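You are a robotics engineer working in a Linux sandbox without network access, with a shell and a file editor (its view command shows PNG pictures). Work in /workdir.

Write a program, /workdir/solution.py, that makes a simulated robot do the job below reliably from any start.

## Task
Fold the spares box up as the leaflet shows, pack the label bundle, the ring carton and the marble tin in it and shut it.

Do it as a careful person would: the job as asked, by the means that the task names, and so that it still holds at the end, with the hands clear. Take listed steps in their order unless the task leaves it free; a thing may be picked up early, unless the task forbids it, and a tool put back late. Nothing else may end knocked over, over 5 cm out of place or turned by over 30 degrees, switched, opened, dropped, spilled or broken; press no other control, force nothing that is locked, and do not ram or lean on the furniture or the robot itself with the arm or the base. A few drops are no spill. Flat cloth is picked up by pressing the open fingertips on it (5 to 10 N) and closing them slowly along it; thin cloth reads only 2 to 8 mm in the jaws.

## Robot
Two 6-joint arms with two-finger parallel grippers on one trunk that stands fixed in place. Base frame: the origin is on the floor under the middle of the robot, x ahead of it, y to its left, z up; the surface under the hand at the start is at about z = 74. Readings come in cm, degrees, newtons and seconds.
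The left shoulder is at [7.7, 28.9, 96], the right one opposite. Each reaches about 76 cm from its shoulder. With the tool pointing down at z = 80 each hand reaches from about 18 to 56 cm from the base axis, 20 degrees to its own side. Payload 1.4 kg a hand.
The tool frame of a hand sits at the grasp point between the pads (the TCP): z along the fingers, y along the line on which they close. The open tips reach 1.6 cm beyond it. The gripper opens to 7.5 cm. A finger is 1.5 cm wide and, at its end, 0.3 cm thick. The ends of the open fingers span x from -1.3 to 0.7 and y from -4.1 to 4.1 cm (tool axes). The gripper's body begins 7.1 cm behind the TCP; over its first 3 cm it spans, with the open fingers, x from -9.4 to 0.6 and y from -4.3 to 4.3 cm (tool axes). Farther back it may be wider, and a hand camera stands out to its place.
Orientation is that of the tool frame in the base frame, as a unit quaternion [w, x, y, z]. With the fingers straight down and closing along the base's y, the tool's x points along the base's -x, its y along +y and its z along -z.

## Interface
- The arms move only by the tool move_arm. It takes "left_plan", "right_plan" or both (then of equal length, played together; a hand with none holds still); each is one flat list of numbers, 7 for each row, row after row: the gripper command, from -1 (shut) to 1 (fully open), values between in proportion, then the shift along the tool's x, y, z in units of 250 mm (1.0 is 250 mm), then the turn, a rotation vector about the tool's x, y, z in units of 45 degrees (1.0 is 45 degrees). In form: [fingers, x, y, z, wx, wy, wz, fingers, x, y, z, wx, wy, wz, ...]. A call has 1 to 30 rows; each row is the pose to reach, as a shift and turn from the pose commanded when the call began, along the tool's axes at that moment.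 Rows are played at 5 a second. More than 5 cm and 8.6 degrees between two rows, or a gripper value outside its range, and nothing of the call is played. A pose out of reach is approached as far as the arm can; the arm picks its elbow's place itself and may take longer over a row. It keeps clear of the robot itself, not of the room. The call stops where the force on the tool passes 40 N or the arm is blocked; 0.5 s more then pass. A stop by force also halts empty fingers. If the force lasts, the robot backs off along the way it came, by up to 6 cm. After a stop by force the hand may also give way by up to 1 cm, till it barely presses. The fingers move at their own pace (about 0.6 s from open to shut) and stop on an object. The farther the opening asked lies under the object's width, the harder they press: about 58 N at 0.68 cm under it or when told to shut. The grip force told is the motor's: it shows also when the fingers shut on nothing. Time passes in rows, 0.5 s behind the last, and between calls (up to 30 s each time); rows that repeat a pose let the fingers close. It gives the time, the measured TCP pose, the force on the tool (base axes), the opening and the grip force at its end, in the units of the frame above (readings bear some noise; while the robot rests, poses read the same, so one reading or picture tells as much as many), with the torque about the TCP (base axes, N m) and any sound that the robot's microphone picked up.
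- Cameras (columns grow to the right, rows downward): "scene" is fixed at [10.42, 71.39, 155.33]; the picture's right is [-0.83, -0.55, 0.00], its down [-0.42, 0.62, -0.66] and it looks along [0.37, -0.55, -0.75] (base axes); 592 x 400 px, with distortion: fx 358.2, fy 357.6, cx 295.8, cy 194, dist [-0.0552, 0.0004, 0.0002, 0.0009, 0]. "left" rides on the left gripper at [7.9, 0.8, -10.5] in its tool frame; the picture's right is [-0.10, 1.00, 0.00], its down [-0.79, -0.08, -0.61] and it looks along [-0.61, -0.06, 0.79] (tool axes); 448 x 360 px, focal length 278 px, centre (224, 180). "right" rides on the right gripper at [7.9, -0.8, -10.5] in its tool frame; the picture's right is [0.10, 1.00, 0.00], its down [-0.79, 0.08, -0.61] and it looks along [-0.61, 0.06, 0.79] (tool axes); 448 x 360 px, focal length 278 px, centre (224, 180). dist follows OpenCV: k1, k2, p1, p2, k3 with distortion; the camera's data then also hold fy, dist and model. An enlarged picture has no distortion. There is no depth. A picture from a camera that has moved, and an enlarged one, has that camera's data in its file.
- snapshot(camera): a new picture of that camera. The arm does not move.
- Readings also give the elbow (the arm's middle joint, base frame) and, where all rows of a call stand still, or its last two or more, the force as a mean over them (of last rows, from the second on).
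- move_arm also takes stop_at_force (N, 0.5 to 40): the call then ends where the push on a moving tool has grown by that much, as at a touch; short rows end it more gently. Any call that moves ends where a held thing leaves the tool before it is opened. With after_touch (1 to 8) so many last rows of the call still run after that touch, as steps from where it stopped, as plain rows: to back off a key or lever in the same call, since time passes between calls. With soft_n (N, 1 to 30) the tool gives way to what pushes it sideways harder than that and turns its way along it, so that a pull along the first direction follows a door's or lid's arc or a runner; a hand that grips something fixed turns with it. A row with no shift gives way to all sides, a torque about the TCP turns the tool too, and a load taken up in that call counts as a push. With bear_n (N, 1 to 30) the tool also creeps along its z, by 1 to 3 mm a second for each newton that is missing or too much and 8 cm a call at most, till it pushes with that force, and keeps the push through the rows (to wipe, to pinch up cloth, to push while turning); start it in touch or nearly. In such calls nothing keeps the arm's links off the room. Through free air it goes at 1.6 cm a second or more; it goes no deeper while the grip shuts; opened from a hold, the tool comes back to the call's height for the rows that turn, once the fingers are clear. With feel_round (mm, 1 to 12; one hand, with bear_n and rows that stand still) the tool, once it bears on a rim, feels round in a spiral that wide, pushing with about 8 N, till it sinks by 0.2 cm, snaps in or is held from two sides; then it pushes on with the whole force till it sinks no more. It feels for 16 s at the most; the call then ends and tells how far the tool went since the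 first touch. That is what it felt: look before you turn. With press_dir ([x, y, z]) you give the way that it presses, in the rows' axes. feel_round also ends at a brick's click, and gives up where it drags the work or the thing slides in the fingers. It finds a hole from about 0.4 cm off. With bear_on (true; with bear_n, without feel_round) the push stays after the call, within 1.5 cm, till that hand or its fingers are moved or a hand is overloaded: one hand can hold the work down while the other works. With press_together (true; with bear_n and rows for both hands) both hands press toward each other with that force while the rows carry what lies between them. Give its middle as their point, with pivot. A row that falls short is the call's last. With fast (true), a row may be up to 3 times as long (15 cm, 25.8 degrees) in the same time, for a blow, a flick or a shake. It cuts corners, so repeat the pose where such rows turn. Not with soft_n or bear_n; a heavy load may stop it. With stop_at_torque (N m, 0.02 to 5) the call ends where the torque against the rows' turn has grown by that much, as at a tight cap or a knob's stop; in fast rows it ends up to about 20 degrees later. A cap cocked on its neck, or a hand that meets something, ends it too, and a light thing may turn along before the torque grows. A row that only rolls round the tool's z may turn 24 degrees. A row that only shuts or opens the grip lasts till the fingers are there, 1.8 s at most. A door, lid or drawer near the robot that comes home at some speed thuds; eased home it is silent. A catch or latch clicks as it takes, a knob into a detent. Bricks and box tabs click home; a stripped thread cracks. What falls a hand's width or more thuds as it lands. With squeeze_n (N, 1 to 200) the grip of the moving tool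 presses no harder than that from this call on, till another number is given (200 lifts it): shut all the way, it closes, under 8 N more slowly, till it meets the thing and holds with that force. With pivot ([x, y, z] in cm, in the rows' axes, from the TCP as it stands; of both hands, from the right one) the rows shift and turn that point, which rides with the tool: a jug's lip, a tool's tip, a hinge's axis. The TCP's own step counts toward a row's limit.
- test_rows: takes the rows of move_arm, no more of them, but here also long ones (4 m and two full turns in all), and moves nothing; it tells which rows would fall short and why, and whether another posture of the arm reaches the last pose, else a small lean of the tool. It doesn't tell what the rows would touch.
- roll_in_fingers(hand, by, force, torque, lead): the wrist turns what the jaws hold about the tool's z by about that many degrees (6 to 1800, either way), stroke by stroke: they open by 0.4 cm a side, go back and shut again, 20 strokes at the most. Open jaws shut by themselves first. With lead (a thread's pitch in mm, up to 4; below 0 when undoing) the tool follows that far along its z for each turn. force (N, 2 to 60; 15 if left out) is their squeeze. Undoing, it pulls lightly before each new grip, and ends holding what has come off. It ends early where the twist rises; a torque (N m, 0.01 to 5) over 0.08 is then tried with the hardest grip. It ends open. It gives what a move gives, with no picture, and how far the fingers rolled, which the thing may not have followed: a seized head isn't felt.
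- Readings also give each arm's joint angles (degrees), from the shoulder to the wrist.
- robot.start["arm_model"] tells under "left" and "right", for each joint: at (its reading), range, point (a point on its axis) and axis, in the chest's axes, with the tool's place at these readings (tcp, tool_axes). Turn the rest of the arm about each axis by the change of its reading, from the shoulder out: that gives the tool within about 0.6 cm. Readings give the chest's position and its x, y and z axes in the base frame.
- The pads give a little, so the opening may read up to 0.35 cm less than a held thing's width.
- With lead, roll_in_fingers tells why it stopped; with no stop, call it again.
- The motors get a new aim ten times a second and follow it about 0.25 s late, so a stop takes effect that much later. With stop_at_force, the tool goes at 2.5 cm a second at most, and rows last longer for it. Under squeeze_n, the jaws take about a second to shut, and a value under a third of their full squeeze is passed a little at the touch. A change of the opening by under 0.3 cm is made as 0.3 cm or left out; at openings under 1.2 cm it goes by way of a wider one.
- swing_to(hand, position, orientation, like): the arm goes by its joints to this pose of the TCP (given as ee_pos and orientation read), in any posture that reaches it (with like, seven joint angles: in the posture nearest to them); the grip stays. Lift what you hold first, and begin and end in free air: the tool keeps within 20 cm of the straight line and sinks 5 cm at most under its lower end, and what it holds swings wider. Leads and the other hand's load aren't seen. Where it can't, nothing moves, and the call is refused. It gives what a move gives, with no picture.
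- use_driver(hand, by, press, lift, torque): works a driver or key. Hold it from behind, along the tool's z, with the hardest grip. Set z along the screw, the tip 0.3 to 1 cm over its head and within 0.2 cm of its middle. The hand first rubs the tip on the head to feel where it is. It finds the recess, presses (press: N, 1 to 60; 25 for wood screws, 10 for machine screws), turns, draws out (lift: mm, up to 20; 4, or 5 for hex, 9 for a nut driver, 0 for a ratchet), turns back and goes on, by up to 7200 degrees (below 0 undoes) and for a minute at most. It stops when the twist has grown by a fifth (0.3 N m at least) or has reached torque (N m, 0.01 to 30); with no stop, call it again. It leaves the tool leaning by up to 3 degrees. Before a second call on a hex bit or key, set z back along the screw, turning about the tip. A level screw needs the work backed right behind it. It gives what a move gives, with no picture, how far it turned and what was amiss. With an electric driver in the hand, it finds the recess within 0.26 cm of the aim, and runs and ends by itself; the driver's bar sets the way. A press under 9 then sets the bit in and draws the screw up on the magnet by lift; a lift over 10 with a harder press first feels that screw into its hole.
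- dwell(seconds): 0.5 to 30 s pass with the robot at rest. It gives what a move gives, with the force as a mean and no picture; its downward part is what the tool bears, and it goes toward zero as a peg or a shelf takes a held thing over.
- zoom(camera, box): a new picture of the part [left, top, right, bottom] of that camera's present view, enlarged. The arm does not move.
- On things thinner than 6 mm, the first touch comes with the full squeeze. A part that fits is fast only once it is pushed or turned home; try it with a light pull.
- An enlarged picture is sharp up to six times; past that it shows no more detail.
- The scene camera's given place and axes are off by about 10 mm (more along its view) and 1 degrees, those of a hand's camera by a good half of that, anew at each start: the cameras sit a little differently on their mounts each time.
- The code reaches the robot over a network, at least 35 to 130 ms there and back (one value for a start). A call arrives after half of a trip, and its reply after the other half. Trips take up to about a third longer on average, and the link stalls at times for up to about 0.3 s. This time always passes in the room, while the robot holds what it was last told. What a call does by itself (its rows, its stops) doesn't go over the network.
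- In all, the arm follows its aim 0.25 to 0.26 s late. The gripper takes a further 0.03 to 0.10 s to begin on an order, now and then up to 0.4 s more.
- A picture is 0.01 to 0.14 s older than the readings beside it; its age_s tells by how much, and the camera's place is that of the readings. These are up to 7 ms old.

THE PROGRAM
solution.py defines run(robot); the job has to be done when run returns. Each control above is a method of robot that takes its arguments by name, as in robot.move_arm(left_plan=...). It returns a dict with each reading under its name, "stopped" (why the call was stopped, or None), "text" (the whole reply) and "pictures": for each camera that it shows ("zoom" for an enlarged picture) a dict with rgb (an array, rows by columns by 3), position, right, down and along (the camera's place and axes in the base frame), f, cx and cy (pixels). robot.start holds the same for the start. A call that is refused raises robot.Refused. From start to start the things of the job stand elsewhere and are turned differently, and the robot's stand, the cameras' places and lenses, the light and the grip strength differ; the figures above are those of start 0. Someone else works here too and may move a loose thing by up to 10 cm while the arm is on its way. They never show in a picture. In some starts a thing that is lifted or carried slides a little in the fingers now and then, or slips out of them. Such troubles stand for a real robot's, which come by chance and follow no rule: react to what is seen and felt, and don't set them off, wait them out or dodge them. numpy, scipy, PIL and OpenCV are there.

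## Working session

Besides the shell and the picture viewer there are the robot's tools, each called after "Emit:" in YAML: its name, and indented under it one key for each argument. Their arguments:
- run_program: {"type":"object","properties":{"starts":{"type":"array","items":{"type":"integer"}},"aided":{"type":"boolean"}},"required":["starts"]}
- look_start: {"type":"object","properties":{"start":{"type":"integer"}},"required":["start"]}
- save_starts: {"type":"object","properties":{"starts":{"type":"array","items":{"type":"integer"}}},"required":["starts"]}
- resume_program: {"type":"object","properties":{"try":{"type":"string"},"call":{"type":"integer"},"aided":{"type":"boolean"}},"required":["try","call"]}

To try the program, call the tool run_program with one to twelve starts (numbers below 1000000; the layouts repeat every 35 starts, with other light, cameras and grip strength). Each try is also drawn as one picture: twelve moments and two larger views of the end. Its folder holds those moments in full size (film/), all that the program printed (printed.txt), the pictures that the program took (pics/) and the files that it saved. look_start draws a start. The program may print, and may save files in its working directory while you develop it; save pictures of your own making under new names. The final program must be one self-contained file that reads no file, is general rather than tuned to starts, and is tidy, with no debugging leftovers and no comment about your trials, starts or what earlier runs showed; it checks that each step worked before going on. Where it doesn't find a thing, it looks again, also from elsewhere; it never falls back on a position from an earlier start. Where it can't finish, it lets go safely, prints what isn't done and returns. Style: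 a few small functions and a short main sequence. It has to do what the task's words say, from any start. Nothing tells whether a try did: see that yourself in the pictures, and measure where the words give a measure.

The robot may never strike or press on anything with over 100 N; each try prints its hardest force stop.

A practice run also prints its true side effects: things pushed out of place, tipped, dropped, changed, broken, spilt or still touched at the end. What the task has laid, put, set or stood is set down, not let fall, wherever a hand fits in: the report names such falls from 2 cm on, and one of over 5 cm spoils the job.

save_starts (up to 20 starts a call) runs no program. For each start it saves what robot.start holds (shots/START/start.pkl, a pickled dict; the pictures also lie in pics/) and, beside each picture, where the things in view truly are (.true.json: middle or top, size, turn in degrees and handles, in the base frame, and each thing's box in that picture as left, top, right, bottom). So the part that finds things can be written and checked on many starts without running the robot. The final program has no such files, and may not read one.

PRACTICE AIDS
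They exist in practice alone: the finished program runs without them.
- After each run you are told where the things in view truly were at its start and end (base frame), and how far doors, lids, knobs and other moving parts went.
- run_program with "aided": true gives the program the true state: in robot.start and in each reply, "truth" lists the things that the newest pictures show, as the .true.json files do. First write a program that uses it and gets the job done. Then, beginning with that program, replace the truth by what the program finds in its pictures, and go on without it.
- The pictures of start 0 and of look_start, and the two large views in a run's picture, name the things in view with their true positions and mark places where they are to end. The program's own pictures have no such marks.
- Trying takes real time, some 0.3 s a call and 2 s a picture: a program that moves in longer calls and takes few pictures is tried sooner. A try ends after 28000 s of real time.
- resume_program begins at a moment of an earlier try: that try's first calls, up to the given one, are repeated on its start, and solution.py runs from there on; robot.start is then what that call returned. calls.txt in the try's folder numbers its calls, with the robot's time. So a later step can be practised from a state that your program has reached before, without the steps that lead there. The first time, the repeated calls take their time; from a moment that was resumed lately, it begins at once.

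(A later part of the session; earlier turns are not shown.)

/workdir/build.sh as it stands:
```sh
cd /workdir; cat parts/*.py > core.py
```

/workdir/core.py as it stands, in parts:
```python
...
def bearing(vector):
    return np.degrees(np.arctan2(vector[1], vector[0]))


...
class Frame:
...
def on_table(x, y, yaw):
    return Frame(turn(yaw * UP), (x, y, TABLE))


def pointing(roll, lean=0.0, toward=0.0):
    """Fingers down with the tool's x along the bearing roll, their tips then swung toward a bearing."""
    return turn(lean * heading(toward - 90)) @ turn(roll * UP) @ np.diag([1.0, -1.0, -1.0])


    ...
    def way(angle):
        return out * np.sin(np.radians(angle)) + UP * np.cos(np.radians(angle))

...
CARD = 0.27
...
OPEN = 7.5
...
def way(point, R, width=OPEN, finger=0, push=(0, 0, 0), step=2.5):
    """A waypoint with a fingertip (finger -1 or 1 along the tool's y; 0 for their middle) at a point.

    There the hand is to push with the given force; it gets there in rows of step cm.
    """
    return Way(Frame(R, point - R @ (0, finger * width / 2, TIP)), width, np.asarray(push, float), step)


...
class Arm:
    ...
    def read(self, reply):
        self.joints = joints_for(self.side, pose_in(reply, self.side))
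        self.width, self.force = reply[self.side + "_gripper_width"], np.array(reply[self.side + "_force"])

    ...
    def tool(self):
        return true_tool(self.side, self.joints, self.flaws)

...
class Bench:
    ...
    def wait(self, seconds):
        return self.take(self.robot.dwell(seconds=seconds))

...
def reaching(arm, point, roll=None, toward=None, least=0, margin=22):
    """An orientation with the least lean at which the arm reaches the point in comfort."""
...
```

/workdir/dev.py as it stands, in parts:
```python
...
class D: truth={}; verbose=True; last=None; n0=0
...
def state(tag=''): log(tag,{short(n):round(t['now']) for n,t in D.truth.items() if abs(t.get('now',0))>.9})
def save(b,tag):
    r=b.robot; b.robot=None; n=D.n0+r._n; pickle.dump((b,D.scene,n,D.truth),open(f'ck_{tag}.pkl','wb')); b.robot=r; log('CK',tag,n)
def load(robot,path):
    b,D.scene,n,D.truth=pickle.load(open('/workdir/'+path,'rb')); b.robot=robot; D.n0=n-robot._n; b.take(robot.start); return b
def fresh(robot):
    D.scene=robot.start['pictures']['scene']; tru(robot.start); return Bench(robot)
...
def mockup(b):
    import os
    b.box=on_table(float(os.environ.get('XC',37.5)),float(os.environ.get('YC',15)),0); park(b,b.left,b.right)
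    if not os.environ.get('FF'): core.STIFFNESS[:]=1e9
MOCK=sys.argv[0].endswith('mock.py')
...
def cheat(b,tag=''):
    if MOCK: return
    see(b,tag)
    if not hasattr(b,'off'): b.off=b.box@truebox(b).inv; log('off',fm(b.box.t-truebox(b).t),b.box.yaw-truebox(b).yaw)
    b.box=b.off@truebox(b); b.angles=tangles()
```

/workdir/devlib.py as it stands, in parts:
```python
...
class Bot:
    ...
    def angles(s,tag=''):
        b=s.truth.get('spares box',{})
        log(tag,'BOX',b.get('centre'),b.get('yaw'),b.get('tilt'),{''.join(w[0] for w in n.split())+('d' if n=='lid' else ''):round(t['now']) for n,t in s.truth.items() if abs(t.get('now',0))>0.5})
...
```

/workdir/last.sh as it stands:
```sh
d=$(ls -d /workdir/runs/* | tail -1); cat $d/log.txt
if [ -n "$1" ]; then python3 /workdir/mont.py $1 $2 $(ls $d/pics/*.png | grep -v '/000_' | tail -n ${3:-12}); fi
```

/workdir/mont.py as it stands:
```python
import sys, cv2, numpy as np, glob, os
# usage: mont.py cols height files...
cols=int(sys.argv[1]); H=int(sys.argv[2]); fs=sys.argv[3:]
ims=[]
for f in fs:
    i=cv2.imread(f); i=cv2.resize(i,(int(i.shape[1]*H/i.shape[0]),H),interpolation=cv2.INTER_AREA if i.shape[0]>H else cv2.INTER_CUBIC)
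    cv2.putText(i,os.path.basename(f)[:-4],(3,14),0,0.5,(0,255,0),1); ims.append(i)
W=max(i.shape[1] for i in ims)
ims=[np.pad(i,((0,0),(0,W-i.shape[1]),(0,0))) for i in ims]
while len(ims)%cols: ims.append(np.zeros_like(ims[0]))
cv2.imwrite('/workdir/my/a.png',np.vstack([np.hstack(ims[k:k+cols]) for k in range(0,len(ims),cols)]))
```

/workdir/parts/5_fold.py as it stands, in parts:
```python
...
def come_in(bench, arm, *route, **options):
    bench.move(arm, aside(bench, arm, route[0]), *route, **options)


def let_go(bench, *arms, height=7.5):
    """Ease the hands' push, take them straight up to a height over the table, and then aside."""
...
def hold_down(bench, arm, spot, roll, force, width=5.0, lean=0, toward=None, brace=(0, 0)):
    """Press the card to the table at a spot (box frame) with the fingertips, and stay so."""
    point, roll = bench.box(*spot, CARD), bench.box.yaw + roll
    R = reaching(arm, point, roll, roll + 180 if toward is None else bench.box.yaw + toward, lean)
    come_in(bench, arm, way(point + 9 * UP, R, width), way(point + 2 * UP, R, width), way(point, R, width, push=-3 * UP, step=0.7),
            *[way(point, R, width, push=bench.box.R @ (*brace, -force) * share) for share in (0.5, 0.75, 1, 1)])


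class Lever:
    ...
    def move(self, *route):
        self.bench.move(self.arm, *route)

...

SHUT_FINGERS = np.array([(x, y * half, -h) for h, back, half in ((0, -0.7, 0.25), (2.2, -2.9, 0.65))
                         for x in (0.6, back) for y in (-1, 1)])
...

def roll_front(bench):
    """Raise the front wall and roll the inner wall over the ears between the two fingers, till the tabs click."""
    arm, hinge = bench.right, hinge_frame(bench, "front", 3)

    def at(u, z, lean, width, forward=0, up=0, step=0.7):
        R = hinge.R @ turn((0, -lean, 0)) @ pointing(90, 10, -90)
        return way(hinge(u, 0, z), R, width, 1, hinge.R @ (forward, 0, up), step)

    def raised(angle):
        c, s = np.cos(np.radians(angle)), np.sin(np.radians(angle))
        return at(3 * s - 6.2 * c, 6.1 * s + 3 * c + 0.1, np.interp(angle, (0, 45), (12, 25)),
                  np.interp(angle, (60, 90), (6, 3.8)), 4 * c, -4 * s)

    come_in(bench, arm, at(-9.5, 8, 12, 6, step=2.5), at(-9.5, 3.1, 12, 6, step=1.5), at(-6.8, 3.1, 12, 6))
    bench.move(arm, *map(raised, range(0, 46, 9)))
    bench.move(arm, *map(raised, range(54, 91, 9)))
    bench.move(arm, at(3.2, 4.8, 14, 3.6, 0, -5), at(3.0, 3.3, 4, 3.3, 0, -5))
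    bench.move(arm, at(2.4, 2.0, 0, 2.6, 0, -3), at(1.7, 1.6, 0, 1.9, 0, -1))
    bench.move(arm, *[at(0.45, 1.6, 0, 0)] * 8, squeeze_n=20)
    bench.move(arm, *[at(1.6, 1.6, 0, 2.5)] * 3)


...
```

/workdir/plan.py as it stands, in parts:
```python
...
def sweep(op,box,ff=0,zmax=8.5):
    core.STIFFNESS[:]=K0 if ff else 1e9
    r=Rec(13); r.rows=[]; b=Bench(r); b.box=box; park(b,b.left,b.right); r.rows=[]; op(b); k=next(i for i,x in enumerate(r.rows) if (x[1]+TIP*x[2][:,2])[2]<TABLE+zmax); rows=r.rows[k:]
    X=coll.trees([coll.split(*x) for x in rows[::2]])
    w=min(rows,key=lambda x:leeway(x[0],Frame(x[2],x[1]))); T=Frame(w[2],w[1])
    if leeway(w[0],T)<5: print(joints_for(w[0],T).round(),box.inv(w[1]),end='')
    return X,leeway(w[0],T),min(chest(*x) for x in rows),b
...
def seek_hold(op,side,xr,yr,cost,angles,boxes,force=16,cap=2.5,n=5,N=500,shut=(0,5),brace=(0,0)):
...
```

View /workdir/my/a.png

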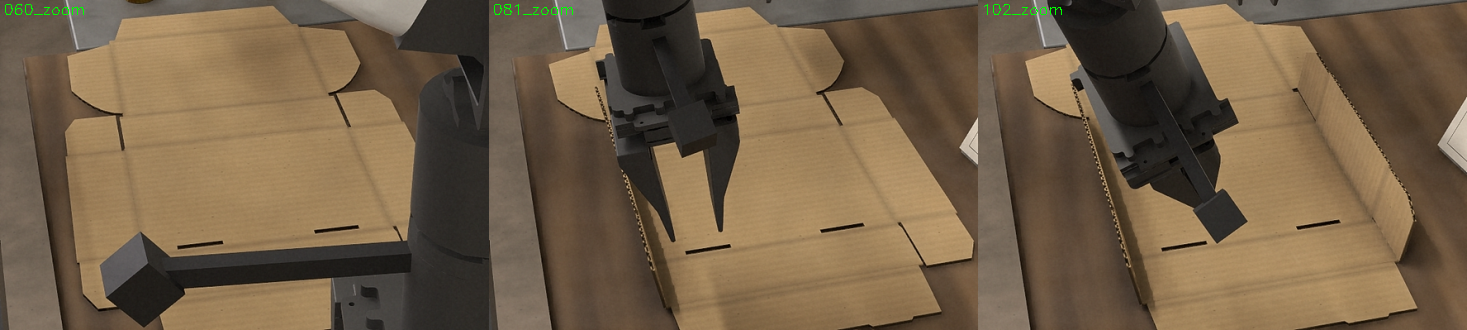

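```bash
cd /workdir; python3 - <<'E'
p='parts/5_fold.py'; s=open(p).read()
old=s[s.index('SHUT_FINGERS = '):s.index('def roll_front(')]
new='''FINGER = np.array([(x, y, -h) for h, back, thick in ((0, -0.7, 0.25), (1.8, -2.6, 0.55)) for x in (0.6, back) for y in (0, thick)])


def fold_ear(bench, s, e, end):
    """Sweep a standing ear round its hinge with the inner finger, and pinch it toward its side, as it springs back."""
    arm, roll, finger = bench.right if e < 0 else bench.left, 90 * e, -s * e
    R = reaching(arm, bench.box(s * 9, e * 4, 4), bench.box.yaw + roll, bench.box.yaw - roll - 25 * e * -max(s, 0), 10, 15)
    offsets = FINGER * (1, finger, 1) @ R.T @ bench.box.R

    def at(angle, z=3.2, gap=0.0, step=0.8):
        c, n = np.cos(np.radians(angle)), np.sin(np.radians(angle))
        along, ahead = np.array([-s * n, e * c, 0]), np.array([-s * c, -e * n, 0])
        reach = np.interp(angle, (0, 90, 140), (4.6, 3.8, 3.0))
        point = (s * 10.15, e * 7.57, z) + reach * along - (np.max(offsets @ ahead) + CARD / 2 + gap) * ahead
        width = np.clip(10.15 - s * point[0] + np.interp(angle, (80, 125), (2.2, CARD / 2)), 2.5, OPEN)
        return way(bench.box(point), R, width, finger, bench.box.R @ ahead * (gap == 0 and angle < 110), step)

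    come_in(bench, arm, at(0, 8, 1.9, 2.5), at(0, gap=1.9, step=1.5), *map(at, range(0, 91, 15)))
    bench.move(arm, *map(at, np.linspace(100, end, 6)), at(end), at(end))
    bench.wait(1)
    bench.move(arm, *[at(angle, gap=0.1, step=1.2) for angle in np.linspace(end, 80, 5)], at(75, 8, 0.3, 1.5))


def fold_ears(bench):
    hold_down(bench, bench.left, (0, 18), 180, 8)
    for s in (-1, 1):
        fold_ear(bench, s, -1, 143)
    let_go(bench, bench.left, bench.right)
    hold_down(bench, bench.right, (0, -15), 230, 8, 0)
    for s in (-1, 1):
        fold_ear(bench, s, 1, 150)
    let_go(bench, bench.left, bench.right)


'''
s=s.replace(old,new).replace('- 25 * e * -max(s, 0)','+ 25 * e * max(s, 0)')
open(p,'w').write(s)
E
sh build.sh; cat t7.py
cat > t7.py <<'E'
from plan import *
B=[on_table(38,y,0) for y in (11,15,18)]
for s in (-1,1):
  for e in (-1,1):
    S=[sweep(lambda b:fold_ear(b,s,e,150),X) for X in B]
    arm=S[0][3].right if e<0 else S[0][3].left
    print(s,e,'leeway',[round(x[1]) for x in S],'chest',[round(float(x[2]),1) for x in S],[round(np.degrees(np.arccos(-(x[3].right if e<0 else x[3].left).goal.tool.R[2,2]))) for x in S])
A=[{('side',-1):85,('side',1):85}]
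seek_hold(lambda b:[fold_ear(b,s,1,150) for s in (-1,1)],'right',(-5,5),(-17,-9),lambda x,y,r,w,L:0.02*max(L)+(0.5 if w==0 else 0)-0.03*y,A,B,force=8,N=300)
seek_hold(lambda b:[fold_ear(b,s,-1,150) for s in (-1,1)],'left',(-5,5),(9,22),lambda x,y,r,w,L:0.02*max(L)+(0.5 if w==0 else 0)+0.03*y,A,B,force=8,N=300)
E
time python3 t7.py
```

```text
from plan import *
boxes=[on_table(37.5,y,0) for y in (11,17)]
def op(side,s,yp,roll):
    return lambda b: Lever(b,getattr(b,side),hinge_frame(b,('side',s),-s*yp),5.3,roll,3.2).fold(155,3)
import sys,os
J=[(-1,'left','right',90,2),(-1,'left','right',90,5.5),(-1,'left','right',-90,3),(-1,'right','left',-90,-4.5),(-1,'right','left',90,-4.5),(1,'left','right',90,3)]
s,side,hold,roll,yp=J[int(os.environ['K'])]
print(s,side,yp,roll,end=' ')
seek_hold(op(side,s,yp,roll),hold,(-7,7),(-5,5),lambda x,y,r,w,L:.15*abs(y-yp)+.01*max(L)+.05*(w==0),[{('side',-1):90*(s>0)}],boxes,N=1800,force=18,brace=(4*s,0),n=3)
-1 -1 leeway [45, 42, 37] chest [19.5, 19.5, 19.5] [10, 10, 10]
-1 1 leeway [23, 21, 20] chest [19.4, 19.3, 19.3] [10, 10, 10]
1 -1 leeway [18, 19, 25] chest [40.7, 40.2, 39.7] [16, 22, 28]
1 1 leeway [32, 32, 31] chest [41.1, 41.2, 41.1] [10, 10, 10]
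leeway [23, 21, 20] chest [19.4, 19.3, 19.3]
   (2.32, 6.0, [0, 0, 0]) xy,roll,lean,toward,w (-2, -16, 150, 0, 0, 5)
   (2.32, 6.0, [0, 0, 0]) xy,roll,lean,toward,w (-3, -16, 150, 0, 0, 5)
   (2.32, 6.0, [0, 0, 0]) xy,roll,lean,toward,w (-4, -16, 160, 0, 0, 5)
   (2.32, 6.0, [0, 0, 0]) xy,roll,lean,toward,w (-4, -16, 150, 0, 0, 5)
   (2.32, 6.0, [0, 0, 0]) xy,roll,lean,toward,w (-5, -16, 160, 0, 0, 5)
leeway [18, 19, 25] chest [19.5, 19.5, 19.5]
   (2.41, 6.0, [0, 0, 0]) xy,roll,lean,toward,w (-2, 13, 190, 0, 0, 5)
   (2.41, 6.0, [0, 0, 0]) xy,roll,lean,toward,w (-3, 13, 190, 0, 0, 5)
   (2.4, 5.9, [0, 0, 0]) xy,roll,lean,toward,w (-1, 13, 190, 0, 0, 5)
   (2.4, 5.8, [0, 0, 0]) xy,roll,lean,toward,w (0, 13, 190, 0, 0, 5)
   (2.4, 5.8, [0, 0, 0]) xy,roll,lean,toward,w (-4, 13, 190, 0, 0, 5)
real	0m13.412s
user	0m13.365s
sys	0m0.164s
```

```bash
cd /workdir; sed -i 's/hold_down(bench, bench.left, (0, 18), 180, 8)/hold_down(bench, bench.left, (-2, 15), 190, 10)/; s/hold_down(bench, bench.right, (0, -15), 230, 8, 0)/hold_down(bench, bench.right, (-2, -16), 160, 10)/' parts/5_fold.py; sh build.sh
cat > solution.py <<'E'
import sys; sys.path.insert(0,'/workdir')
from dev import *
@guard
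def run(robot):
    if MOCK: b=fresh(robot); mockup(b); D.verbose=False
    else: b=load(robot,'runs/048_start17/ck_sides.pkl'); D.now=D.truth
    hold_down(b, b.left, (-2, 15), 190, 10)
    for s in (-1, 1):
        fold_ear(b, s, -1, 143); cheat(b)
    let_go(b, b.left, b.right); cheat(b)
    hold_down(b, b.right, (-2, -16), 160, 10)
    for s in (-1, 1):
        fold_ear(b, s, 1, 150); cheat(b)
    let_go(b, b.left, b.right); cheat(b)
    state(); save(b,'ears')
E
FF=1 GAP=1.5 python3 mock.py 17;  python3 mock.py 17; cat tmp/log.txt | tail -3
```

```text
start 17 calls 23
start 17 calls 23
1 park l -6.5,24.0,17.0 e0.0,0.0,0.0 F0,0,-0 w7.5 r -6.5,-49.0,17.0 e0.0,-0.0,0.0 F1,1,-0 w7.5 [37.7,15.2 -9] 
 {}
CK ears 23
```

Emit:
resume_program:
  try: "runs/048_start17"
  call: 80
  aided: true

```text
refused: call: 1 to 79 in that try
```

```bash
cd /workdir; ./last.sh 3 330 6; tail -3 runs/048_start17/calls.txt
```

```text
see  [37.5,14.9 -2] 
off -0.4,-0.5,0.0 -0.7522769722726652
49 come_in l 5.0,0.1,-0.1 e-1.0,0.1,-0.4 F4,2,22 w0.0 
50 come_in r -12.4,-4.7,3.5 e-0.4,-0.2,-0.3 F-0,-0,1 w5.0 
51 pry r -13.0,-4.9,0.4 e-0.1,-0.4,-0.1 F1,-2,8 w7.5 [37.5,14.8 -2] 
52 pry r -11.2,-5.1,0.5 e0.3,-0.6,0.0 F-12,-5,5 w7.5 
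53 pry r -10.7,-5.5,1.7 e0.3,-1.0,-0.5 F-10,0,-4 w7.5 [37.7,14.7 -1] ls=10
54 pry r -9.9,-6.1,2.5 e0.2,-1.6,-0.5 F-10,-2,-2 w7.5 [38.0,14.5 1] ls=20
55 pry r -8.2,-6.0,4.8 e0.8,-1.5,0.8 F-8,-1,2 w7.5 ls=53
56 pry r -11.9,-4.4,2.7 e0.0,0.1,-0.3 F1,7,-1 w7.5 ls=22
57 fold r -7.7,-4.7,4.2 e0.3,-0.2,-0.3 F-7,-5,-1 w3.0 ls=90
58 fold r -6.1,-4.6,3.9 e0.0,-0.1,-0.4 F-6,-6,1 w3.0 ls=114
59 fold r -4.9,-4.5,3.0 e-0.3,-0.0,-0.1 F-7,-6,5 w3.0 ls=135 lfe=-2 lbe=-2
60 fold r -4.8,-4.6,3.0 e-0.3,-0.1,-0.1 F-5,-2,5 w3.0 [38.0,14.4 1] 
wait lfe=-3 lbe=-3
62 fold r -8.2,-4.6,4.4 e-0.0,-0.1,-0.2 F3,6,-1 w3.0 ls=87 lfe=-1 lbe=-1
63 let_go l 4.9,13.8,9.5 e0.3,0.3,-0.1 F-4,-1,1 w0.0 r -6.2,-17.7,9.3 e-0.1,-0.4,-0.1 F2,2,0 w3.0 [38.4,14.4 2] ls=79
see  
65 come_in r -5.1,0.1,0.0 e-0.6,-0.9,-0.2 F-7,-2,26 w0.0 
66 come_in l 11.6,2.5,3.5 e-0.3,-0.5,-0.3 F2,-0,2 w5.0 
67 pry l 12.5,3.2,0.1 e-0.4,0.2,-0.4 F-1,-0,5 w7.5 
68 pry l 11.4,2.7,0.1 e-0.1,-0.3,0.0 F12,1,2 w7.5 
69 pry l 11.3,2.8,1.4 e0.1,-0.2,-0.4 F14,-1,-2 w7.5 rs=13
70 pry l 11.0,2.9,2.3 e0.2,-0.1,-0.4 F13,-1,-2 w7.5 rs=24
71 pry l 10.3,2.9,3.5 e0.2,-0.1,-0.2 F12,1,2 w7.5 rs=39
72 pry l 12.8,2.8,3.0 e-0.2,-0.2,-0.0 F-5,1,2 w7.5 rs=15
73 fold l 8.2,2.8,4.1 e-0.8,-0.2,-0.4 F8,-0,-2 w3.0 [38.4,14.5 2] rs=98
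74 fold l 7.7,2.8,3.9 e0.6,-0.2,-0.3 F8,-2,0 w3.0 rs=104
75 fold l 5.8,2.9,2.9 e0.2,-0.1,-0.2 F6,-2,2 w3.0 rs=135
76 fold l 5.7,2.9,2.9 e0.2,-0.1,-0.2 F6,-0,1 w3.0 
wait 
78 fold l 9.4,3.0,4.3 e0.2,0.0,-0.2 F-4,-0,-0 w3.0 rs=84
79 let_go l 6.1,14.0,9.3 e0.0,0.1,-0.1 F5,0,-1 w3.0 r -5.7,-16.5,9.7 e-0.2,-0.2,0.1 F1,3,-1 w0.0 [38.2,14.5 2] rs=78
see  
 {'ls': 79, 'lbe': -1, 'rs': 78, 'lfe': -1}
CK sides 80
['spares box', 'label bundle', 'inside', 'ring carton', 'marble tin', 'back wall', 'left side', 'front wall', 'left back ear', 'wall top', 'right side', 'left front ear', 'inner wall', 'right back ear', 'right front ear', 'lid', 'left lid wing', 'right lid wing', 'lid flap', 'filling nozzle', 'spindle gear', 'big gear', 'idler gear', 'check valve']
77 145.7 s move_arm
78 149.3 s move_arm
79 149.4 s zoom
```

Emit:
resume_program:
  try: "runs/048_start17"
  call: 79
  aided: true

```text
start 17: the program ran to its end; ended at 220 s after 27 calls; force stops 0; side effects: none; picture: runs/049_start17/film.png
truly, at the start (base frame, cm): spares box middle [37.7, 15.2, 74.1], turned -9.0 degrees; label bundle middle [38.2, -11.5, 74.9], turned -142.0 degrees; spares box inside top [37.8, 15.3, 74.3], turned -9.0 degrees; ring carton middle [27.7, -28.0, 75.0], turned -120.0 degrees; marble tin middle [27.5, -10.7, 75.0], turned -42.0 degrees; spares box back wall middle [39.4, 25.6, 74.1], turned to 0.0 degrees (shut 90.0, open 0.0); spares box left side middle [25.1, 17.2, 74.1], turned to 0.0 degrees (shut 90.0, open 0.0); spares box front wall middle [36.1, 4.7, 74.1], turned to -0.0 degrees (shut 90.0, open 0.0); spares box left back ear middle [26.7, 27.5, 74.1], turned to 0.0 degrees (shut 90.0, open 0.0); spares box wall top middle [35.6, 1.8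, 74.1], turned to -0.0 degrees (shut 90.0, open 0.0); spares box right side middle [50.4, 13.2, 74.1], turned to 0.0 degrees (shut 90.0, open 0.0); spares box left front ear middle [23.4, 6.8, 74.1], turned to -0.0 degrees (shut 90.0, open 0.0); spares box inner wall middle [35.1, -1.1, 74.1], turned to 0.0 degrees (shut 90.0, open 0.0); spares box right back ear middle [52.0, 23.6, 74.1], turned to 0.0 degrees (shut 90.0, open 0.0); spares box right front ear middle [48.7, 2.8, 74.1], turned to -0.0 degrees (shut 90.0, open 0.0); spares box lid middle [40.9, 35.6, 74.1], turned to 0.0 degrees (shut 90.0, open 0.0)
truly, at the end (base frame, cm): spares box middle [38.0, 14.7, 74.2], turned 2.0 degrees; label bundle middle [38.2, -11.5, 74.9], turned -142.0 degrees; spares box inside top [38.0, 14.9, 74.3], turned 2.0 degrees; ring carton middle [27.7, -28.0, 75.0], turned -120.0 degrees; marble tin middle [27.5, -10.7, 75.0], turned -42.0 degrees; spares box right back ear middle [48.4, 25.5, 76.8], turned to 1.0 degrees (shut 90.0, open 0.0); spares box inner wall middle [38.5, -1.8, 74.2], turned to 0.5 degrees (shut 90.0, open 0.0); spares box wall top middle [38.4, 1.2, 74.2], turned to 0.5 degrees (shut 90.0, open 0.0); spares box left front ear middle [27.6, 3.9, 76.8], turned to 0.6 degrees (shut 90.0, open 0.0); spares box front wall middle [38.3, 4.1, 74.2], turned to -1.0 degrees (shut 90.0, open 0.0); spares box back wall middle [37.7, 25.3, 74.2], turned to 0.1 degrees (shut 90.0, open 0.0); spares box right lid wing middle [49.1, 36.0, 74.2], turned to 0.1 degrees (shut 90.0, open 0.0); spares box lid middle [37.4, 35.3, 74.1], turned to 0.1 degrees (shut 90.0, open 0.0); spares box right side middle [48.7, 15.0, 76.8], turned to 78.0 degrees (shut 90.0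, open 0.0); spares box right front ear middle [48.6, 4.5, 76.9], turned to 8.3 degrees (shut 90.0, open 0.0); spares box left back ear middle [27.1, 24.9, 76.8], turned to 0.7 degrees (shut 90.0, open 0.0)
truly, parts that move: spares box back wall turns from 90 (shut) to 0 (open) degrees: 0 at the start, -3.9 to 1.9 on the way, 0.1 at the end; spares box left side turns from 90 (shut) to 0 (open) degrees: 0 at the start, 0 to 136 on the way, 78.6 at the end; spares box front wall turns from 90 (shut) to 0 (open) degrees: -0 at the start, -6.7 to 1 on the way, -1 at the end; spares box left back ear turns from 90 (shut) to 0 (open) degrees: 0 at the start, -3 to 12.8 on the way, 0.7 at the end; spares box wall top turns from 90 (shut) to 0 (open) degrees: -0 at the start, -0.1 to 2.4 on the way, 0.5 at the end; spares box right side turns from 90 (shut) to 0 (open) degrees: 0 at the start, 0 to 134.7 on the way, 78 at the end; spares box left front ear turns from 90 (shut) to 0 (open) degrees: -0 at the start, -3 to 14.7 on the way, 0.6 at the end; spares box inner wall turns from 90 (shut) to 0 (open) degrees: 0 at the start, 0 to 1.4 on the way, 0.5 at the end
```

```bash
cd /workdir; ./last.sh 3 300 6; tail -1 $(ls -d runs/* | tail -1)/calls.txt
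```

```text
81 come_in l -2.5,14.9,-0.1 e-0.5,-0.1,-0.4 F-1,-1,11 w5.1 [38.2,14.5 2] lbe=-1 lfe=-1
82 come_in r -11.1,-12.1,3.1 e-2.0,-2.1,-0.1 F-4,-7,4 w5.6 [38.3,14.5 2 T1] lfe=15 bw=1 wt=2 fw=-5 ls=112 iw=1
83 fold_ear r -10.7,-9.4,2.8 e-2.0,-3.3,-0.4 F-5,-7,3 w3.1 [38.3,14.6 2 T1] lfe=8 ls=113 fw=-2
wait 
85 fold_ear r -9.9,-11.0,8.0 e-0.2,0.2,-0.0 F0,0,-2 w5.4 [38.8,14.7 3] lfe=1 ls=79 fw=-1 wt=1
see  
87 come_in r 10.7,-12.0,3.6 e1.7,-2.4,-0.1 F-2,-8,1 w5.5 [38.7,14.7 3 T2] rfe=24 fw=-7 rbe=-1 rs=108
88 fold_ear r 10.3,-7.2,3.7 e1.4,-1.5,0.3 F-4,-7,1 w2.5 [38.7,14.7 3] rfe=8 rs=112 fw=-2
wait [38.7,14.7 3 T1] 
90 fold_ear r 9.5,-11.0,8.4 e-0.1,-0.0,-0.1 F-0,0,-2 w5.4 [38.1,14.5 1] rs=78
see  
92 let_go l -2.6,14.9,9.4 e0.1,-0.1,-0.0 F1,-0,-2 w5.1 r 6.3,-16.6,9.5 e-0.2,-0.2,-0.1 F4,2,0 w5.4 
see  
94 come_in r -2.6,-16.3,-0.1 e-0.6,-0.3,-0.4 F0,-1,13 w5.1 
96 come_in l -11.6,11.5,3.0 e-2.4,1.6,-0.2 F-5,4,3 w5.4 [38.1,14.5 1 T1] iw=0 lbe=13 wt=-0 fw=1 ls=112 bw=-4 ld=3
97 fold_ear l -10.8,6.8,2.9 e-1.9,1.2,-0.3 F-4,4,2 w2.7 [38.1,14.5 1] lbe=1 fw=-0 ls=113 bw=0 ld=-0
wait 
99 fold_ear l -9.6,10.9,8.1 e0.2,-0.4,0.1 F-1,-1,-1 w5.4 [38.8,14.6 -1] ls=79
see  
101 come_in l 11.1,11.4,3.9 e2.0,1.4,0.5 F6,3,-0 w5.6 [38.6,14.6 0 T1] iw=1 rbe=14 wt=2 fw=-2 rs=110 bw=-4 ld=2
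102 fold_ear l 10.3,6.2,3.7 e1.3,0.7,0.4 F-2,2,1 w2.6 [38.5,14.6 0] wt=0 rbe=1 rs=107 bw=0 ld=0
wait 
104 fold_ear l 9.6,11.0,8.2 e-0.1,-0.4,0.1 F-0,-0,-2 w5.4 [38.0,14.7 2] rs=78
see  
106 let_go l 6.4,13.5,9.4 e-0.4,-0.1,0.0 F3,-0,0 w5.4 r -3.1,-16.8,9.4 e-0.2,0.1,-0.0 F-1,-0,-1 w5.1 
see  
 {'ls': 79, 'fw': -1, 'rs': 78, 'rbe': 1, 'rfe': 8}
CK ears 107
106 220.1 s zoom
```

View /workdir/my/a.png

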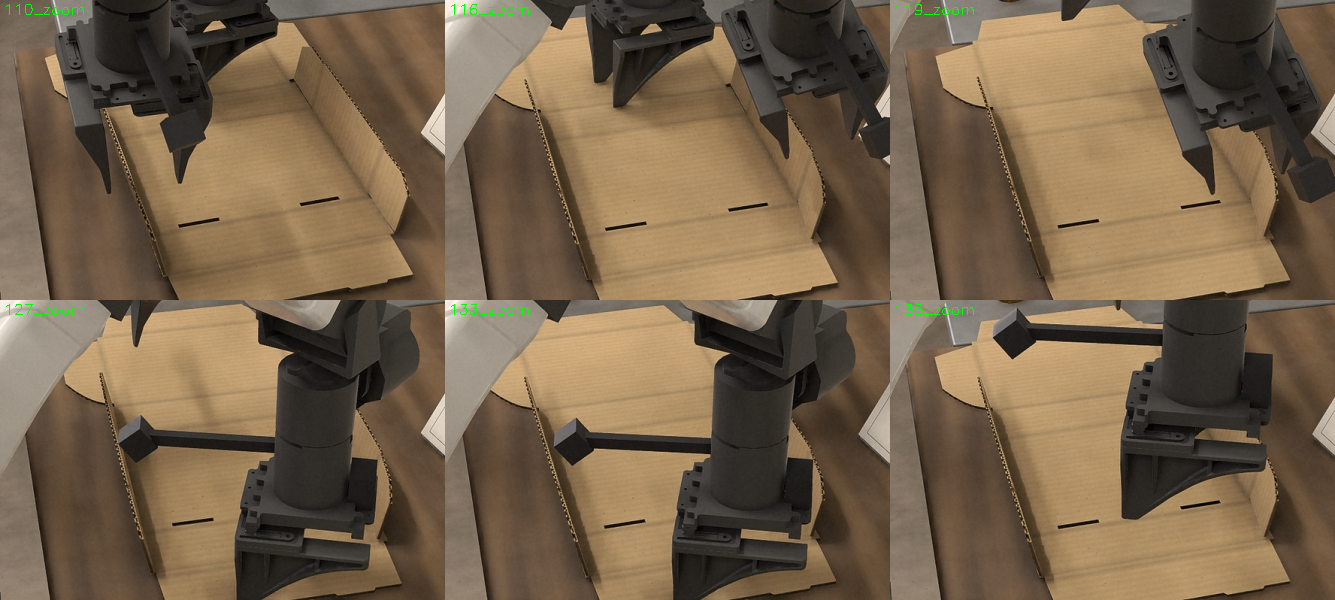

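```bash
cd /workdir; python3 - <<'E'
p='parts/5_fold.py'; s=open(p).read()
old=s[s.index('FINGER = np.array'):s.index('def roll_front(')]
new='''def sweep_ear(bench, arm, s, e, roll, end):
    """Sweep a standing ear round its hinge with the outer fingertip, pushing low so that the side stays upright."""
    finger = -s * e

    def at(angle, rise=0.0, gap=0.0, step=0.8):
        c, n = np.cos(np.radians(angle)), np.sin(np.radians(angle))
        along, ahead = np.array([-s * n, e * c, 0]), np.array([-s * c, -e * n, 0])
        lean, z, width = (np.interp(angle, (0, 50, 120), values) for values in ((3, 6, 20), (1.3, 1.4, 1.8), (5.5, 3.5, 3)))
        R = pointing(roll, lean, bearing(ahead))
        corner = R @ (0.6, 0.25 * finger * (angle > 90), 0)
        point = (s * 10.15, e * 7.57, z + rise) + 4.3 * along - (CARD / 2 + gap) * ahead - corner
        return way(bench.box(point), bench.box.R @ R, width, finger, 1.5 * bench.box.R @ ahead * (gap == 0), step)

    come_in(bench, arm, at(0, 6.5, 2, 2.5), at(0, gap=2, step=1.5), *map(at, range(0, 46, 15)))
    bench.move(arm, *map(at, np.linspace(60, end, 8)), at(end), at(end))
    bench.wait(1)
    bench.move(arm, *[at(angle, gap=0.1, step=1.2) for angle in np.linspace(end, 70, 5)], at(70, 6.5, 0.3, 1.5))


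'''
s=s.replace(old,new)
open(p,'w').write(s)
E
sh build.sh
cat > t7.py <<'E'
from plan import *
B=[on_table(38,y,0) for y in (11,15,18)]
A=[{('side',-1):85,('side',1):85}]
J=[('left',-1,-1,90,'right',(-2,8),(-17,0)),('right',1,-1,122,'left',(-6,5),(0,20)),('left',-1,1,268,'right',(-5,7),(-17,0)),('left',1,1,270,'right',(-7,7),(-17,0)),('left',1,-1,90,'right',(-8,0),(-17,0))]
h,s,e,roll,o,xr,yr=J[int(os.environ['K'])]
print(J[int(os.environ['K'])],end=' ')
seek_hold(lambda b:sweep_ear(b,getattr(b,h),s,e,roll,150),o,xr,yr,lambda x,y,r,w,L:0.02*max(L)+(0.5 if w==0 else 0),A,B,force=10,N=900,n=3)
E
for k in 0 1 2 3 4; do K=$k python3 t7.py > tmp/o$k 2>&1 & done; wait; cat tmp/o[0-4]
```

```text
('left', -1, -1, 90, 'right', (-2, 8), (-17, 0)) leeway [15, 22, 26] chest [22.6, 22.6, 22.6]
   (-2.04, -1.9, [0, 0, 0]) xy,roll,lean,toward,w (3, -17, 230, 0, 0, 5)
   (-2.04, -1.9, [0, 0, 0]) xy,roll,lean,toward,w (2, -16, 230, 0, 0, 5)
   (-2.04, -1.9, [0, 0, 0]) xy,roll,lean,toward,w (1, -15, 230, 0, 0, 5)
('right', 1, -1, 122, 'left', (-6, 5), (0, 20)) [31. 82. 23. 86.  2. 90.] [  6.9 -15.4   1.5][34. 81. 23. 87.  2. 93.] [  5.7 -16.4   2.5][31. 82. 23. 86.  2. 90.] [  6.9 -15.4   1.5][34. 81. 23. 87.  2. 93.] [  5.7 -16.4   2.5]leeway [5, 1, 1] chest [33.1, 33.2, 33.2]
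   (2.8, 6.0, [0, 0, 0]) xy,roll,lean,toward,w (5, 20, 290, 0, 0, 5)
   (2.8, 6.0, [0, 0, 0]) xy,roll,lean,toward,w (5, 20, 280, 0, 0, 5)
   (2.8, 6.0, [0, 0, 0]) xy,roll,lean,toward,w (5, 20, 270, 0, 0, 5)
('left', -1, 1, 268, 'right', (-5, 7), (-17, 0)) leeway [18, 25, 27] chest [22.6, 22.6, 22.6]
   (2.8, 6.0, [0, 0, 0]) xy,roll,lean,toward,w (4, -16, 180, 0, 0, 5)
   (2.8, 6.0, [0, 0, 0]) xy,roll,lean,toward,w (4, -17, 200, 0, 0, 5)
   (2.8, 6.0, [0, 0, 0]) xy,roll,lean,toward,w (4, -17, 190, 0, 0, 5)
('left', 1, 1, 270, 'right', (-7, 7), (-17, 0)) leeway [14, 20, 25] chest [35.6, 35.6, 35.6]
   (2.8, 6.0, [0, 0, 0]) xy,roll,lean,toward,w (7, -17, 150, 0, 0, 5)
   (2.8, 6.0, [0, 0, 0]) xy,roll,lean,toward,w (6, -17, 160, 0, 0, 5)
   (2.8, 6.0, [0, 0, 0]) xy,roll,lean,toward,w (6, -17, 150, 0, 0, 5)
('left', 1, -1, 90, 'right', (-8, 0), (-17, 0)) [-40.  80.  23.  87.  -3.  49.] [ 4.8 -9.   3.8][-37.  84.  23.  85.  -3.  52.] [  6.3 -10.6   0.6][-34.  69.  30.  84.  -2.  55.] [  9.2 -12.8   9.4][-40.  80.  23.  87.  -3.  49.] [ 4.8 -9.   3.8][-37.  84.  23.  85.  -3.  52.] [  6.3 -10.6   0.6][-34.  69.  30.  84.  -2.  55.] [  9.2 -12.8   9.4]leeway [1, 1, 4] chest [35.6, 35.6, 35.7]
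   (1.64, 2.8, [25, 25, 25]) xy,roll,lean,toward,w (-8, -17, 120, 25, 40, 0)
   (1.64, 2.8, [25, 25, 25]) xy,roll,lean,toward,w (-8, -17, 120, 25, 30, 0)
   (1.58, 3.7, [30, 30, 30]) xy,roll,lean,toward,w (-8, -16, 120, 30, 40, 0)
```

```bash
cd /workdir; python3 - <<'E'
p='parts/5_fold.py'; s=open(p).read()
old=s[s.index('def sweep_ear('):s.index('def roll_front(')]
new='''def ear_ways(s, e, angle):
    """The directions (box frame) along an ear at this angle, and in which it swings on."""
    c, n = np.cos(np.radians(angle)), np.sin(np.radians(angle))
    return np.array([-s * n, e * c, 0]), np.array([-s * c, -e * n, 0])


def fold_back_ear(bench, s, end):
    """Sweep a back ear round with the outer fingertip, pushing low so that its side stays upright."""
    def at(angle, rise=0.0, gap=0.0, step=0.8):
        along, ahead = ear_ways(s, 1, angle)
        lean, z, width = (np.interp(angle, (0, 50, 120), values) for values in ((3, 6, 20), (1.3, 1.4, 1.8), (5.5, 3.5, 3)))
        R = pointing(268, lean, bearing(ahead))
        point = (s * 10.15, 7.57, z + rise) + 4.3 * along - (CARD / 2 + gap) * ahead - R @ (0.6, -0.25 * s * (angle > 90), 0)
        return way(bench.box(point), bench.box.R @ R, width, -s, 1.5 * bench.box.R @ ahead * (gap == 0), step)

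    swing_ear(bench, bench.left, at, end)


FINGER = np.array([(x, y, -h) for h, back, thick in ((0, -0.7, 0.25), (1.5, -2.3, 0.5)) for x in (0.6, back) for y in (0, thick)])


def fold_front_ear(bench, s, end):
    """Sweep a front ear round with the inner finger and pinch it toward its side, which the back ear props up."""
    R = reaching(bench.right, bench.box(s * 9, -4, 4), bench.box.yaw + 270, bench.box.yaw + (65 if s > 0 else 90), 10, 15)
    offsets = FINGER * (1, s, 1) @ R.T @ bench.box.R

    def at(angle, rise=0.0, gap=0.0, step=0.8):
        along, ahead = ear_ways(s, -1, angle)
        reach = np.interp(angle, (0, 90, 140), (5.0, 3.8, 3.0))
        point = (s * 10.15, -7.57, 3.5 + 0.7 * rise) + reach * along - (np.max(offsets @ ahead) + CARD / 2 + gap) * ahead
        width = np.clip(10.15 - s * point[0] + np.interp(angle, (80, 125), (2.2, CARD / 2)), 2.5, OPEN)
        return way(bench.box(point), R, width, s, 2 * bench.box.R @ ahead * (gap == 0 and angle < 110), step)

    swing_ear(bench, bench.right, at, end)


def swing_ear(bench, arm, at, end):
    """Take an ear well past square, as it springs back, along the waypoints that at gives for its angles."""
    come_in(bench, arm, at(0, 6.5, 2, 2.5), at(0, gap=2, step=1.5), *map(at, range(0, 46, 15)))
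    bench.move(arm, *map(at, (60, 75, 90, 90)))
    bench.move(arm, *map(at, np.linspace(102, end, 5)), at(end), at(end))
    bench.wait(1)
    bench.move(arm, *[at(angle, gap=0.1, step=1.2) for angle in np.linspace(end, 70, 5)], at(70, 6.5, 0.3, 1.5))


'''
s=s.replace(old,new)
open(p,'w').write(s)
E
sh build.sh
cat > solution.py <<'E'
import sys; sys.path.insert(0,'/workdir')
from dev import *
@guard
def run(robot):
    if MOCK: b=fresh(robot); mockup(b); D.verbose=False
    else: b=load(robot,'runs/048_start17/ck_sides.pkl'); D.now=D.truth
    hold_down(b, b.right, (2, -16), 180, 10)
    for s in (-1, 1):
        fold_back_ear(b, s, 150); cheat(b)
    let_go(b, b.left, b.right); cheat(b)
    hold_down(b, b.left, (-2, 15), 190, 10)
    for s in (-1, 1):
        fold_front_ear(b, s, 143); cheat(b)
    let_go(b, b.left, b.right); cheat(b)
    state(); save(b,'ears')
E
FF=1 GAP=1.5 python3 mock.py 17;  python3 mock.py 17; cat tmp/log.txt | tail -1
```

```text
start 17 calls 25
start 17 calls 25
CK ears 25
```

Emit:
resume_program:
  try: "runs/048_start17"
  call: 79
  aided: true

```text
start 17: the program ran to its end; ended at 226 s after 30 calls; force stops 0; side effects: none; picture: runs/050_start17/film.png
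truly, at the start (base frame, cm): spares box middle [37.7, 15.2, 74.1], turned -9.0 degrees; label bundle middle [38.2, -11.5, 74.9], turned -142.0 degrees; spares box inside top [37.8, 15.3, 74.3], turned -9.0 degrees; ring carton middle [27.7, -28.0, 75.0], turned -120.0 degrees; marble tin middle [27.5, -10.7, 75.0], turned -42.0 degrees; spares box back wall middle [39.4, 25.6, 74.1], turned to 0.0 degrees (shut 90.0, open 0.0); spares box left side middle [25.1, 17.2, 74.1], turned to 0.0 degrees (shut 90.0, open 0.0); spares box front wall middle [36.1, 4.7, 74.1], turned to -0.0 degrees (shut 90.0, open 0.0); spares box left back ear middle [26.7, 27.5, 74.1], turned to 0.0 degrees (shut 90.0, open 0.0); spares box wall top middle [35.6, 1.8, 74.1], turned to -0.0 degrees (shut 90.0, open 0.0); spares box right side middle [50.4, 13.2, 74.1], turned to 0.0 degrees (shut 90.0, open 0.0); spares box left front ear middle [23.4, 6.8, 74.1], turned to -0.0 degrees (shut 90.0, open 0.0); spares box inner wall middle [35.1, -1.1, 74.1], turned to 0.0 degrees (shut 90.0, open 0.0); spares box right back ear middle [52.0, 23.6, 74.1], turned to 0.0 degrees (shut 90.0, open 0.0); spares box right front ear middle [48.7, 2.8, 74.1], turned to -0.0 degrees (shut 90.0, open 0.0); spares box lid middle [40.9, 35.6, 74.1], turned to 0.0 degrees (shut 90.0, open 0.0)
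truly, at the end (base frame, cm): spares box middle [38.2, 14.5, 74.2], turned 2.0 degrees; label bundle middle [38.2, -11.5, 74.9], turned -142.0 degrees; spares box inside top [38.2, 14.6, 74.3], turned 2.0 degrees; ring carton middle [27.7, -28.0, 75.0], turned -120.0 degrees; marble tin middle [27.5, -10.7, 75.0], turned -42.0 degrees; spares box right front ear middle [46.4, 6.2, 77.3], turned to 72.0 degrees (shut 90.0, open 0.0); spares box left back ear middle [30.2, 22.3, 77.3], turned to 80.6 degrees (shut 90.0, open 0.0); spares box inner wall middle [38.7, -2.0, 74.2], turned to -0.0 degrees (shut 90.0, open 0.0); spares box back wall middle [37.9, 25.0, 74.2], turned to -0.0 degrees (shut 90.0, open 0.0); spares box lid middle [37.6, 35.1, 74.1], turned to 0.0 degrees (shut 90.0, open 0.0); spares box wall top middle [38.6, 0.9, 74.2], turned to 0.0 degrees (shut 90.0, open 0.0); spares box front wall middle [38.5, 3.9, 74.2], turned to 0.0 degrees (shut 90.0, open 0.0); spares box right back ear middle [45.8, 22.6, 77.3], turned to 82.7 degrees (shut 90.0, open 0.0); spares box left lid wing middle [25.9, 35.1, 74.2], turned to 0.0 degrees (shut 90.0, open 0.0); spares box left front ear middle [30.5, 5.7, 77.3], turned to 70.2 degrees (shut 90.0, open 0.0); spares box lid flap middle [37.4, 44.7, 74.2], turned to 0.0 degrees (shut 90.0, open 0.0)
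truly, parts that move: spares box back wall turns from 90 (shut) to 0 (open) degrees: 0 at the start, -0.2 to 0 on the way, -0 at the end; spares box left side turns from 90 (shut) to 0 (open) degrees: 0 at the start, 0 to 91.9 on the way, 79.2 at the end; spares box front wall turns from 90 (shut) to 0 (open) degrees: -0 at the start, -0 to -0 on the way, 0 at the end; spares box left back ear turns from 90 (shut) to 0 (open) degrees: 0 at the start, -1.1 to 146 on the way, 80.6 at the end; spares box wall top turns from 90 (shut) to 0 (open) degrees: -0 at the start, -0 to -0 on the way, 0 at the end; spares box right side turns from 90 (shut) to 0 (open) degrees: 0 at the start, 0 to 92 on the way, 78.4 at the end; spares box left front ear turns from 90 (shut) to 0 (open) degrees: -0 at the start, -1.1 to 128.1 on the way, 70.2 at the end; spares box inner wall turns from 90 (shut) to 0 (open) degrees: 0 at the start, 0 to 0 on the way, -0 at the end
```

```bash
cd /workdir; ./last.sh 3 300 6; tail -1 $(ls -d runs/* | tail -1)/calls.txt
```

```text
81 come_in r 1.5,-16.1,-0.2 e-0.5,-0.1,-0.4 F1,1,12 w5.0 [38.2,14.5 2] lfe=-1 rs=78 lbe=-1
82 come_in l -5.2,10.9,1.5 e0.1,-0.3,0.0 F-3,2,1 w3.7 lbe=51 ls=87
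83 swing_ear l -4.0,8.0,1.5 e0.2,-0.3,0.0 F-2,0,0 w3.4 lbe=92 ls=79
84 swing_ear l -6.4,4.2,1.2 e-0.2,-0.2,-0.0 F-2,1,1 w3.1 lbe=146 ls=71
wait 
86 swing_ear l -4.3,9.9,8.1 e0.2,-0.1,0.1 F0,-0,-2 w3.4 lbe=81
see  
88 come_in l 5.1,11.1,1.3 e-0.3,-0.3,-0.2 F5,0,-2 w3.7 rbe=50 rs=83
89 swing_ear l 4.0,8.0,1.4 e-0.3,-0.4,-0.1 F4,1,-2 w3.4 rbe=93 rs=78
90 swing_ear l 6.5,4.2,1.3 e0.3,-0.3,0.1 F1,0,-2 w3.1 rbe=150 rs=69
wait 
92 swing_ear l 4.7,10.1,7.9 e0.1,-0.0,-0.1 F0,-2,-2 w3.4 rbe=83
see  
94 let_go l 4.9,13.8,9.4 e0.2,0.1,-0.0 F0,0,-2 w3.4 r 1.2,-17.2,9.2 e-0.3,-0.2,-0.2 F2,1,-2 w5.0 
see  
96 come_in l -2.6,15.1,-0.1 e-0.6,0.1,-0.4 F-0,2,12 w5.0 
97 come_in r -10.0,-12.2,3.6 e0.4,-0.2,0.1 F-2,-5,1 w4.0 lfe=37 ls=92
98 swing_ear r -8.7,-8.8,3.7 e0.4,0.9,0.2 F-1,-5,2 w5.5 lfe=87
99 swing_ear r -8.9,-6.8,3.5 e-0.1,-0.8,-0.0 F-2,-5,1 w3.1 lfe=128
wait 
101 swing_ear r -10.0,-11.3,8.0 e-0.2,-0.0,-0.1 F-0,0,-1 w5.3 lfe=70 ls=79
see  
103 come_in r 9.9,-11.9,4.0 e-0.4,0.2,0.2 F6,2,1 w4.0 rfe=36 rs=92
104 swing_ear r 8.6,-8.9,4.2 e-0.5,0.5,0.2 F-5,-4,1 w5.6 rfe=83 rs=90
105 swing_ear r 9.3,-6.4,3.9 e0.3,-0.6,0.1 F-5,-6,1 w2.6 rfe=132
wait 
107 swing_ear r 9.7,-11.2,8.2 e-0.0,-0.0,-0.3 F-0,0,-1 w5.3 rfe=72 rs=78
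see  
109 let_go l -2.5,15.3,9.4 e0.0,0.2,-0.0 F0,0,-2 w5.0 r 5.8,-16.7,9.5 e-0.2,-0.2,-0.0 F3,2,0 w5.3 
see  
 {'ls': 79, 'lbe': 81, 'rs': 78, 'lfe': 70, 'rbe': 83, 'rfe': 72}
CK ears 110
109 225.6 s zoom
```

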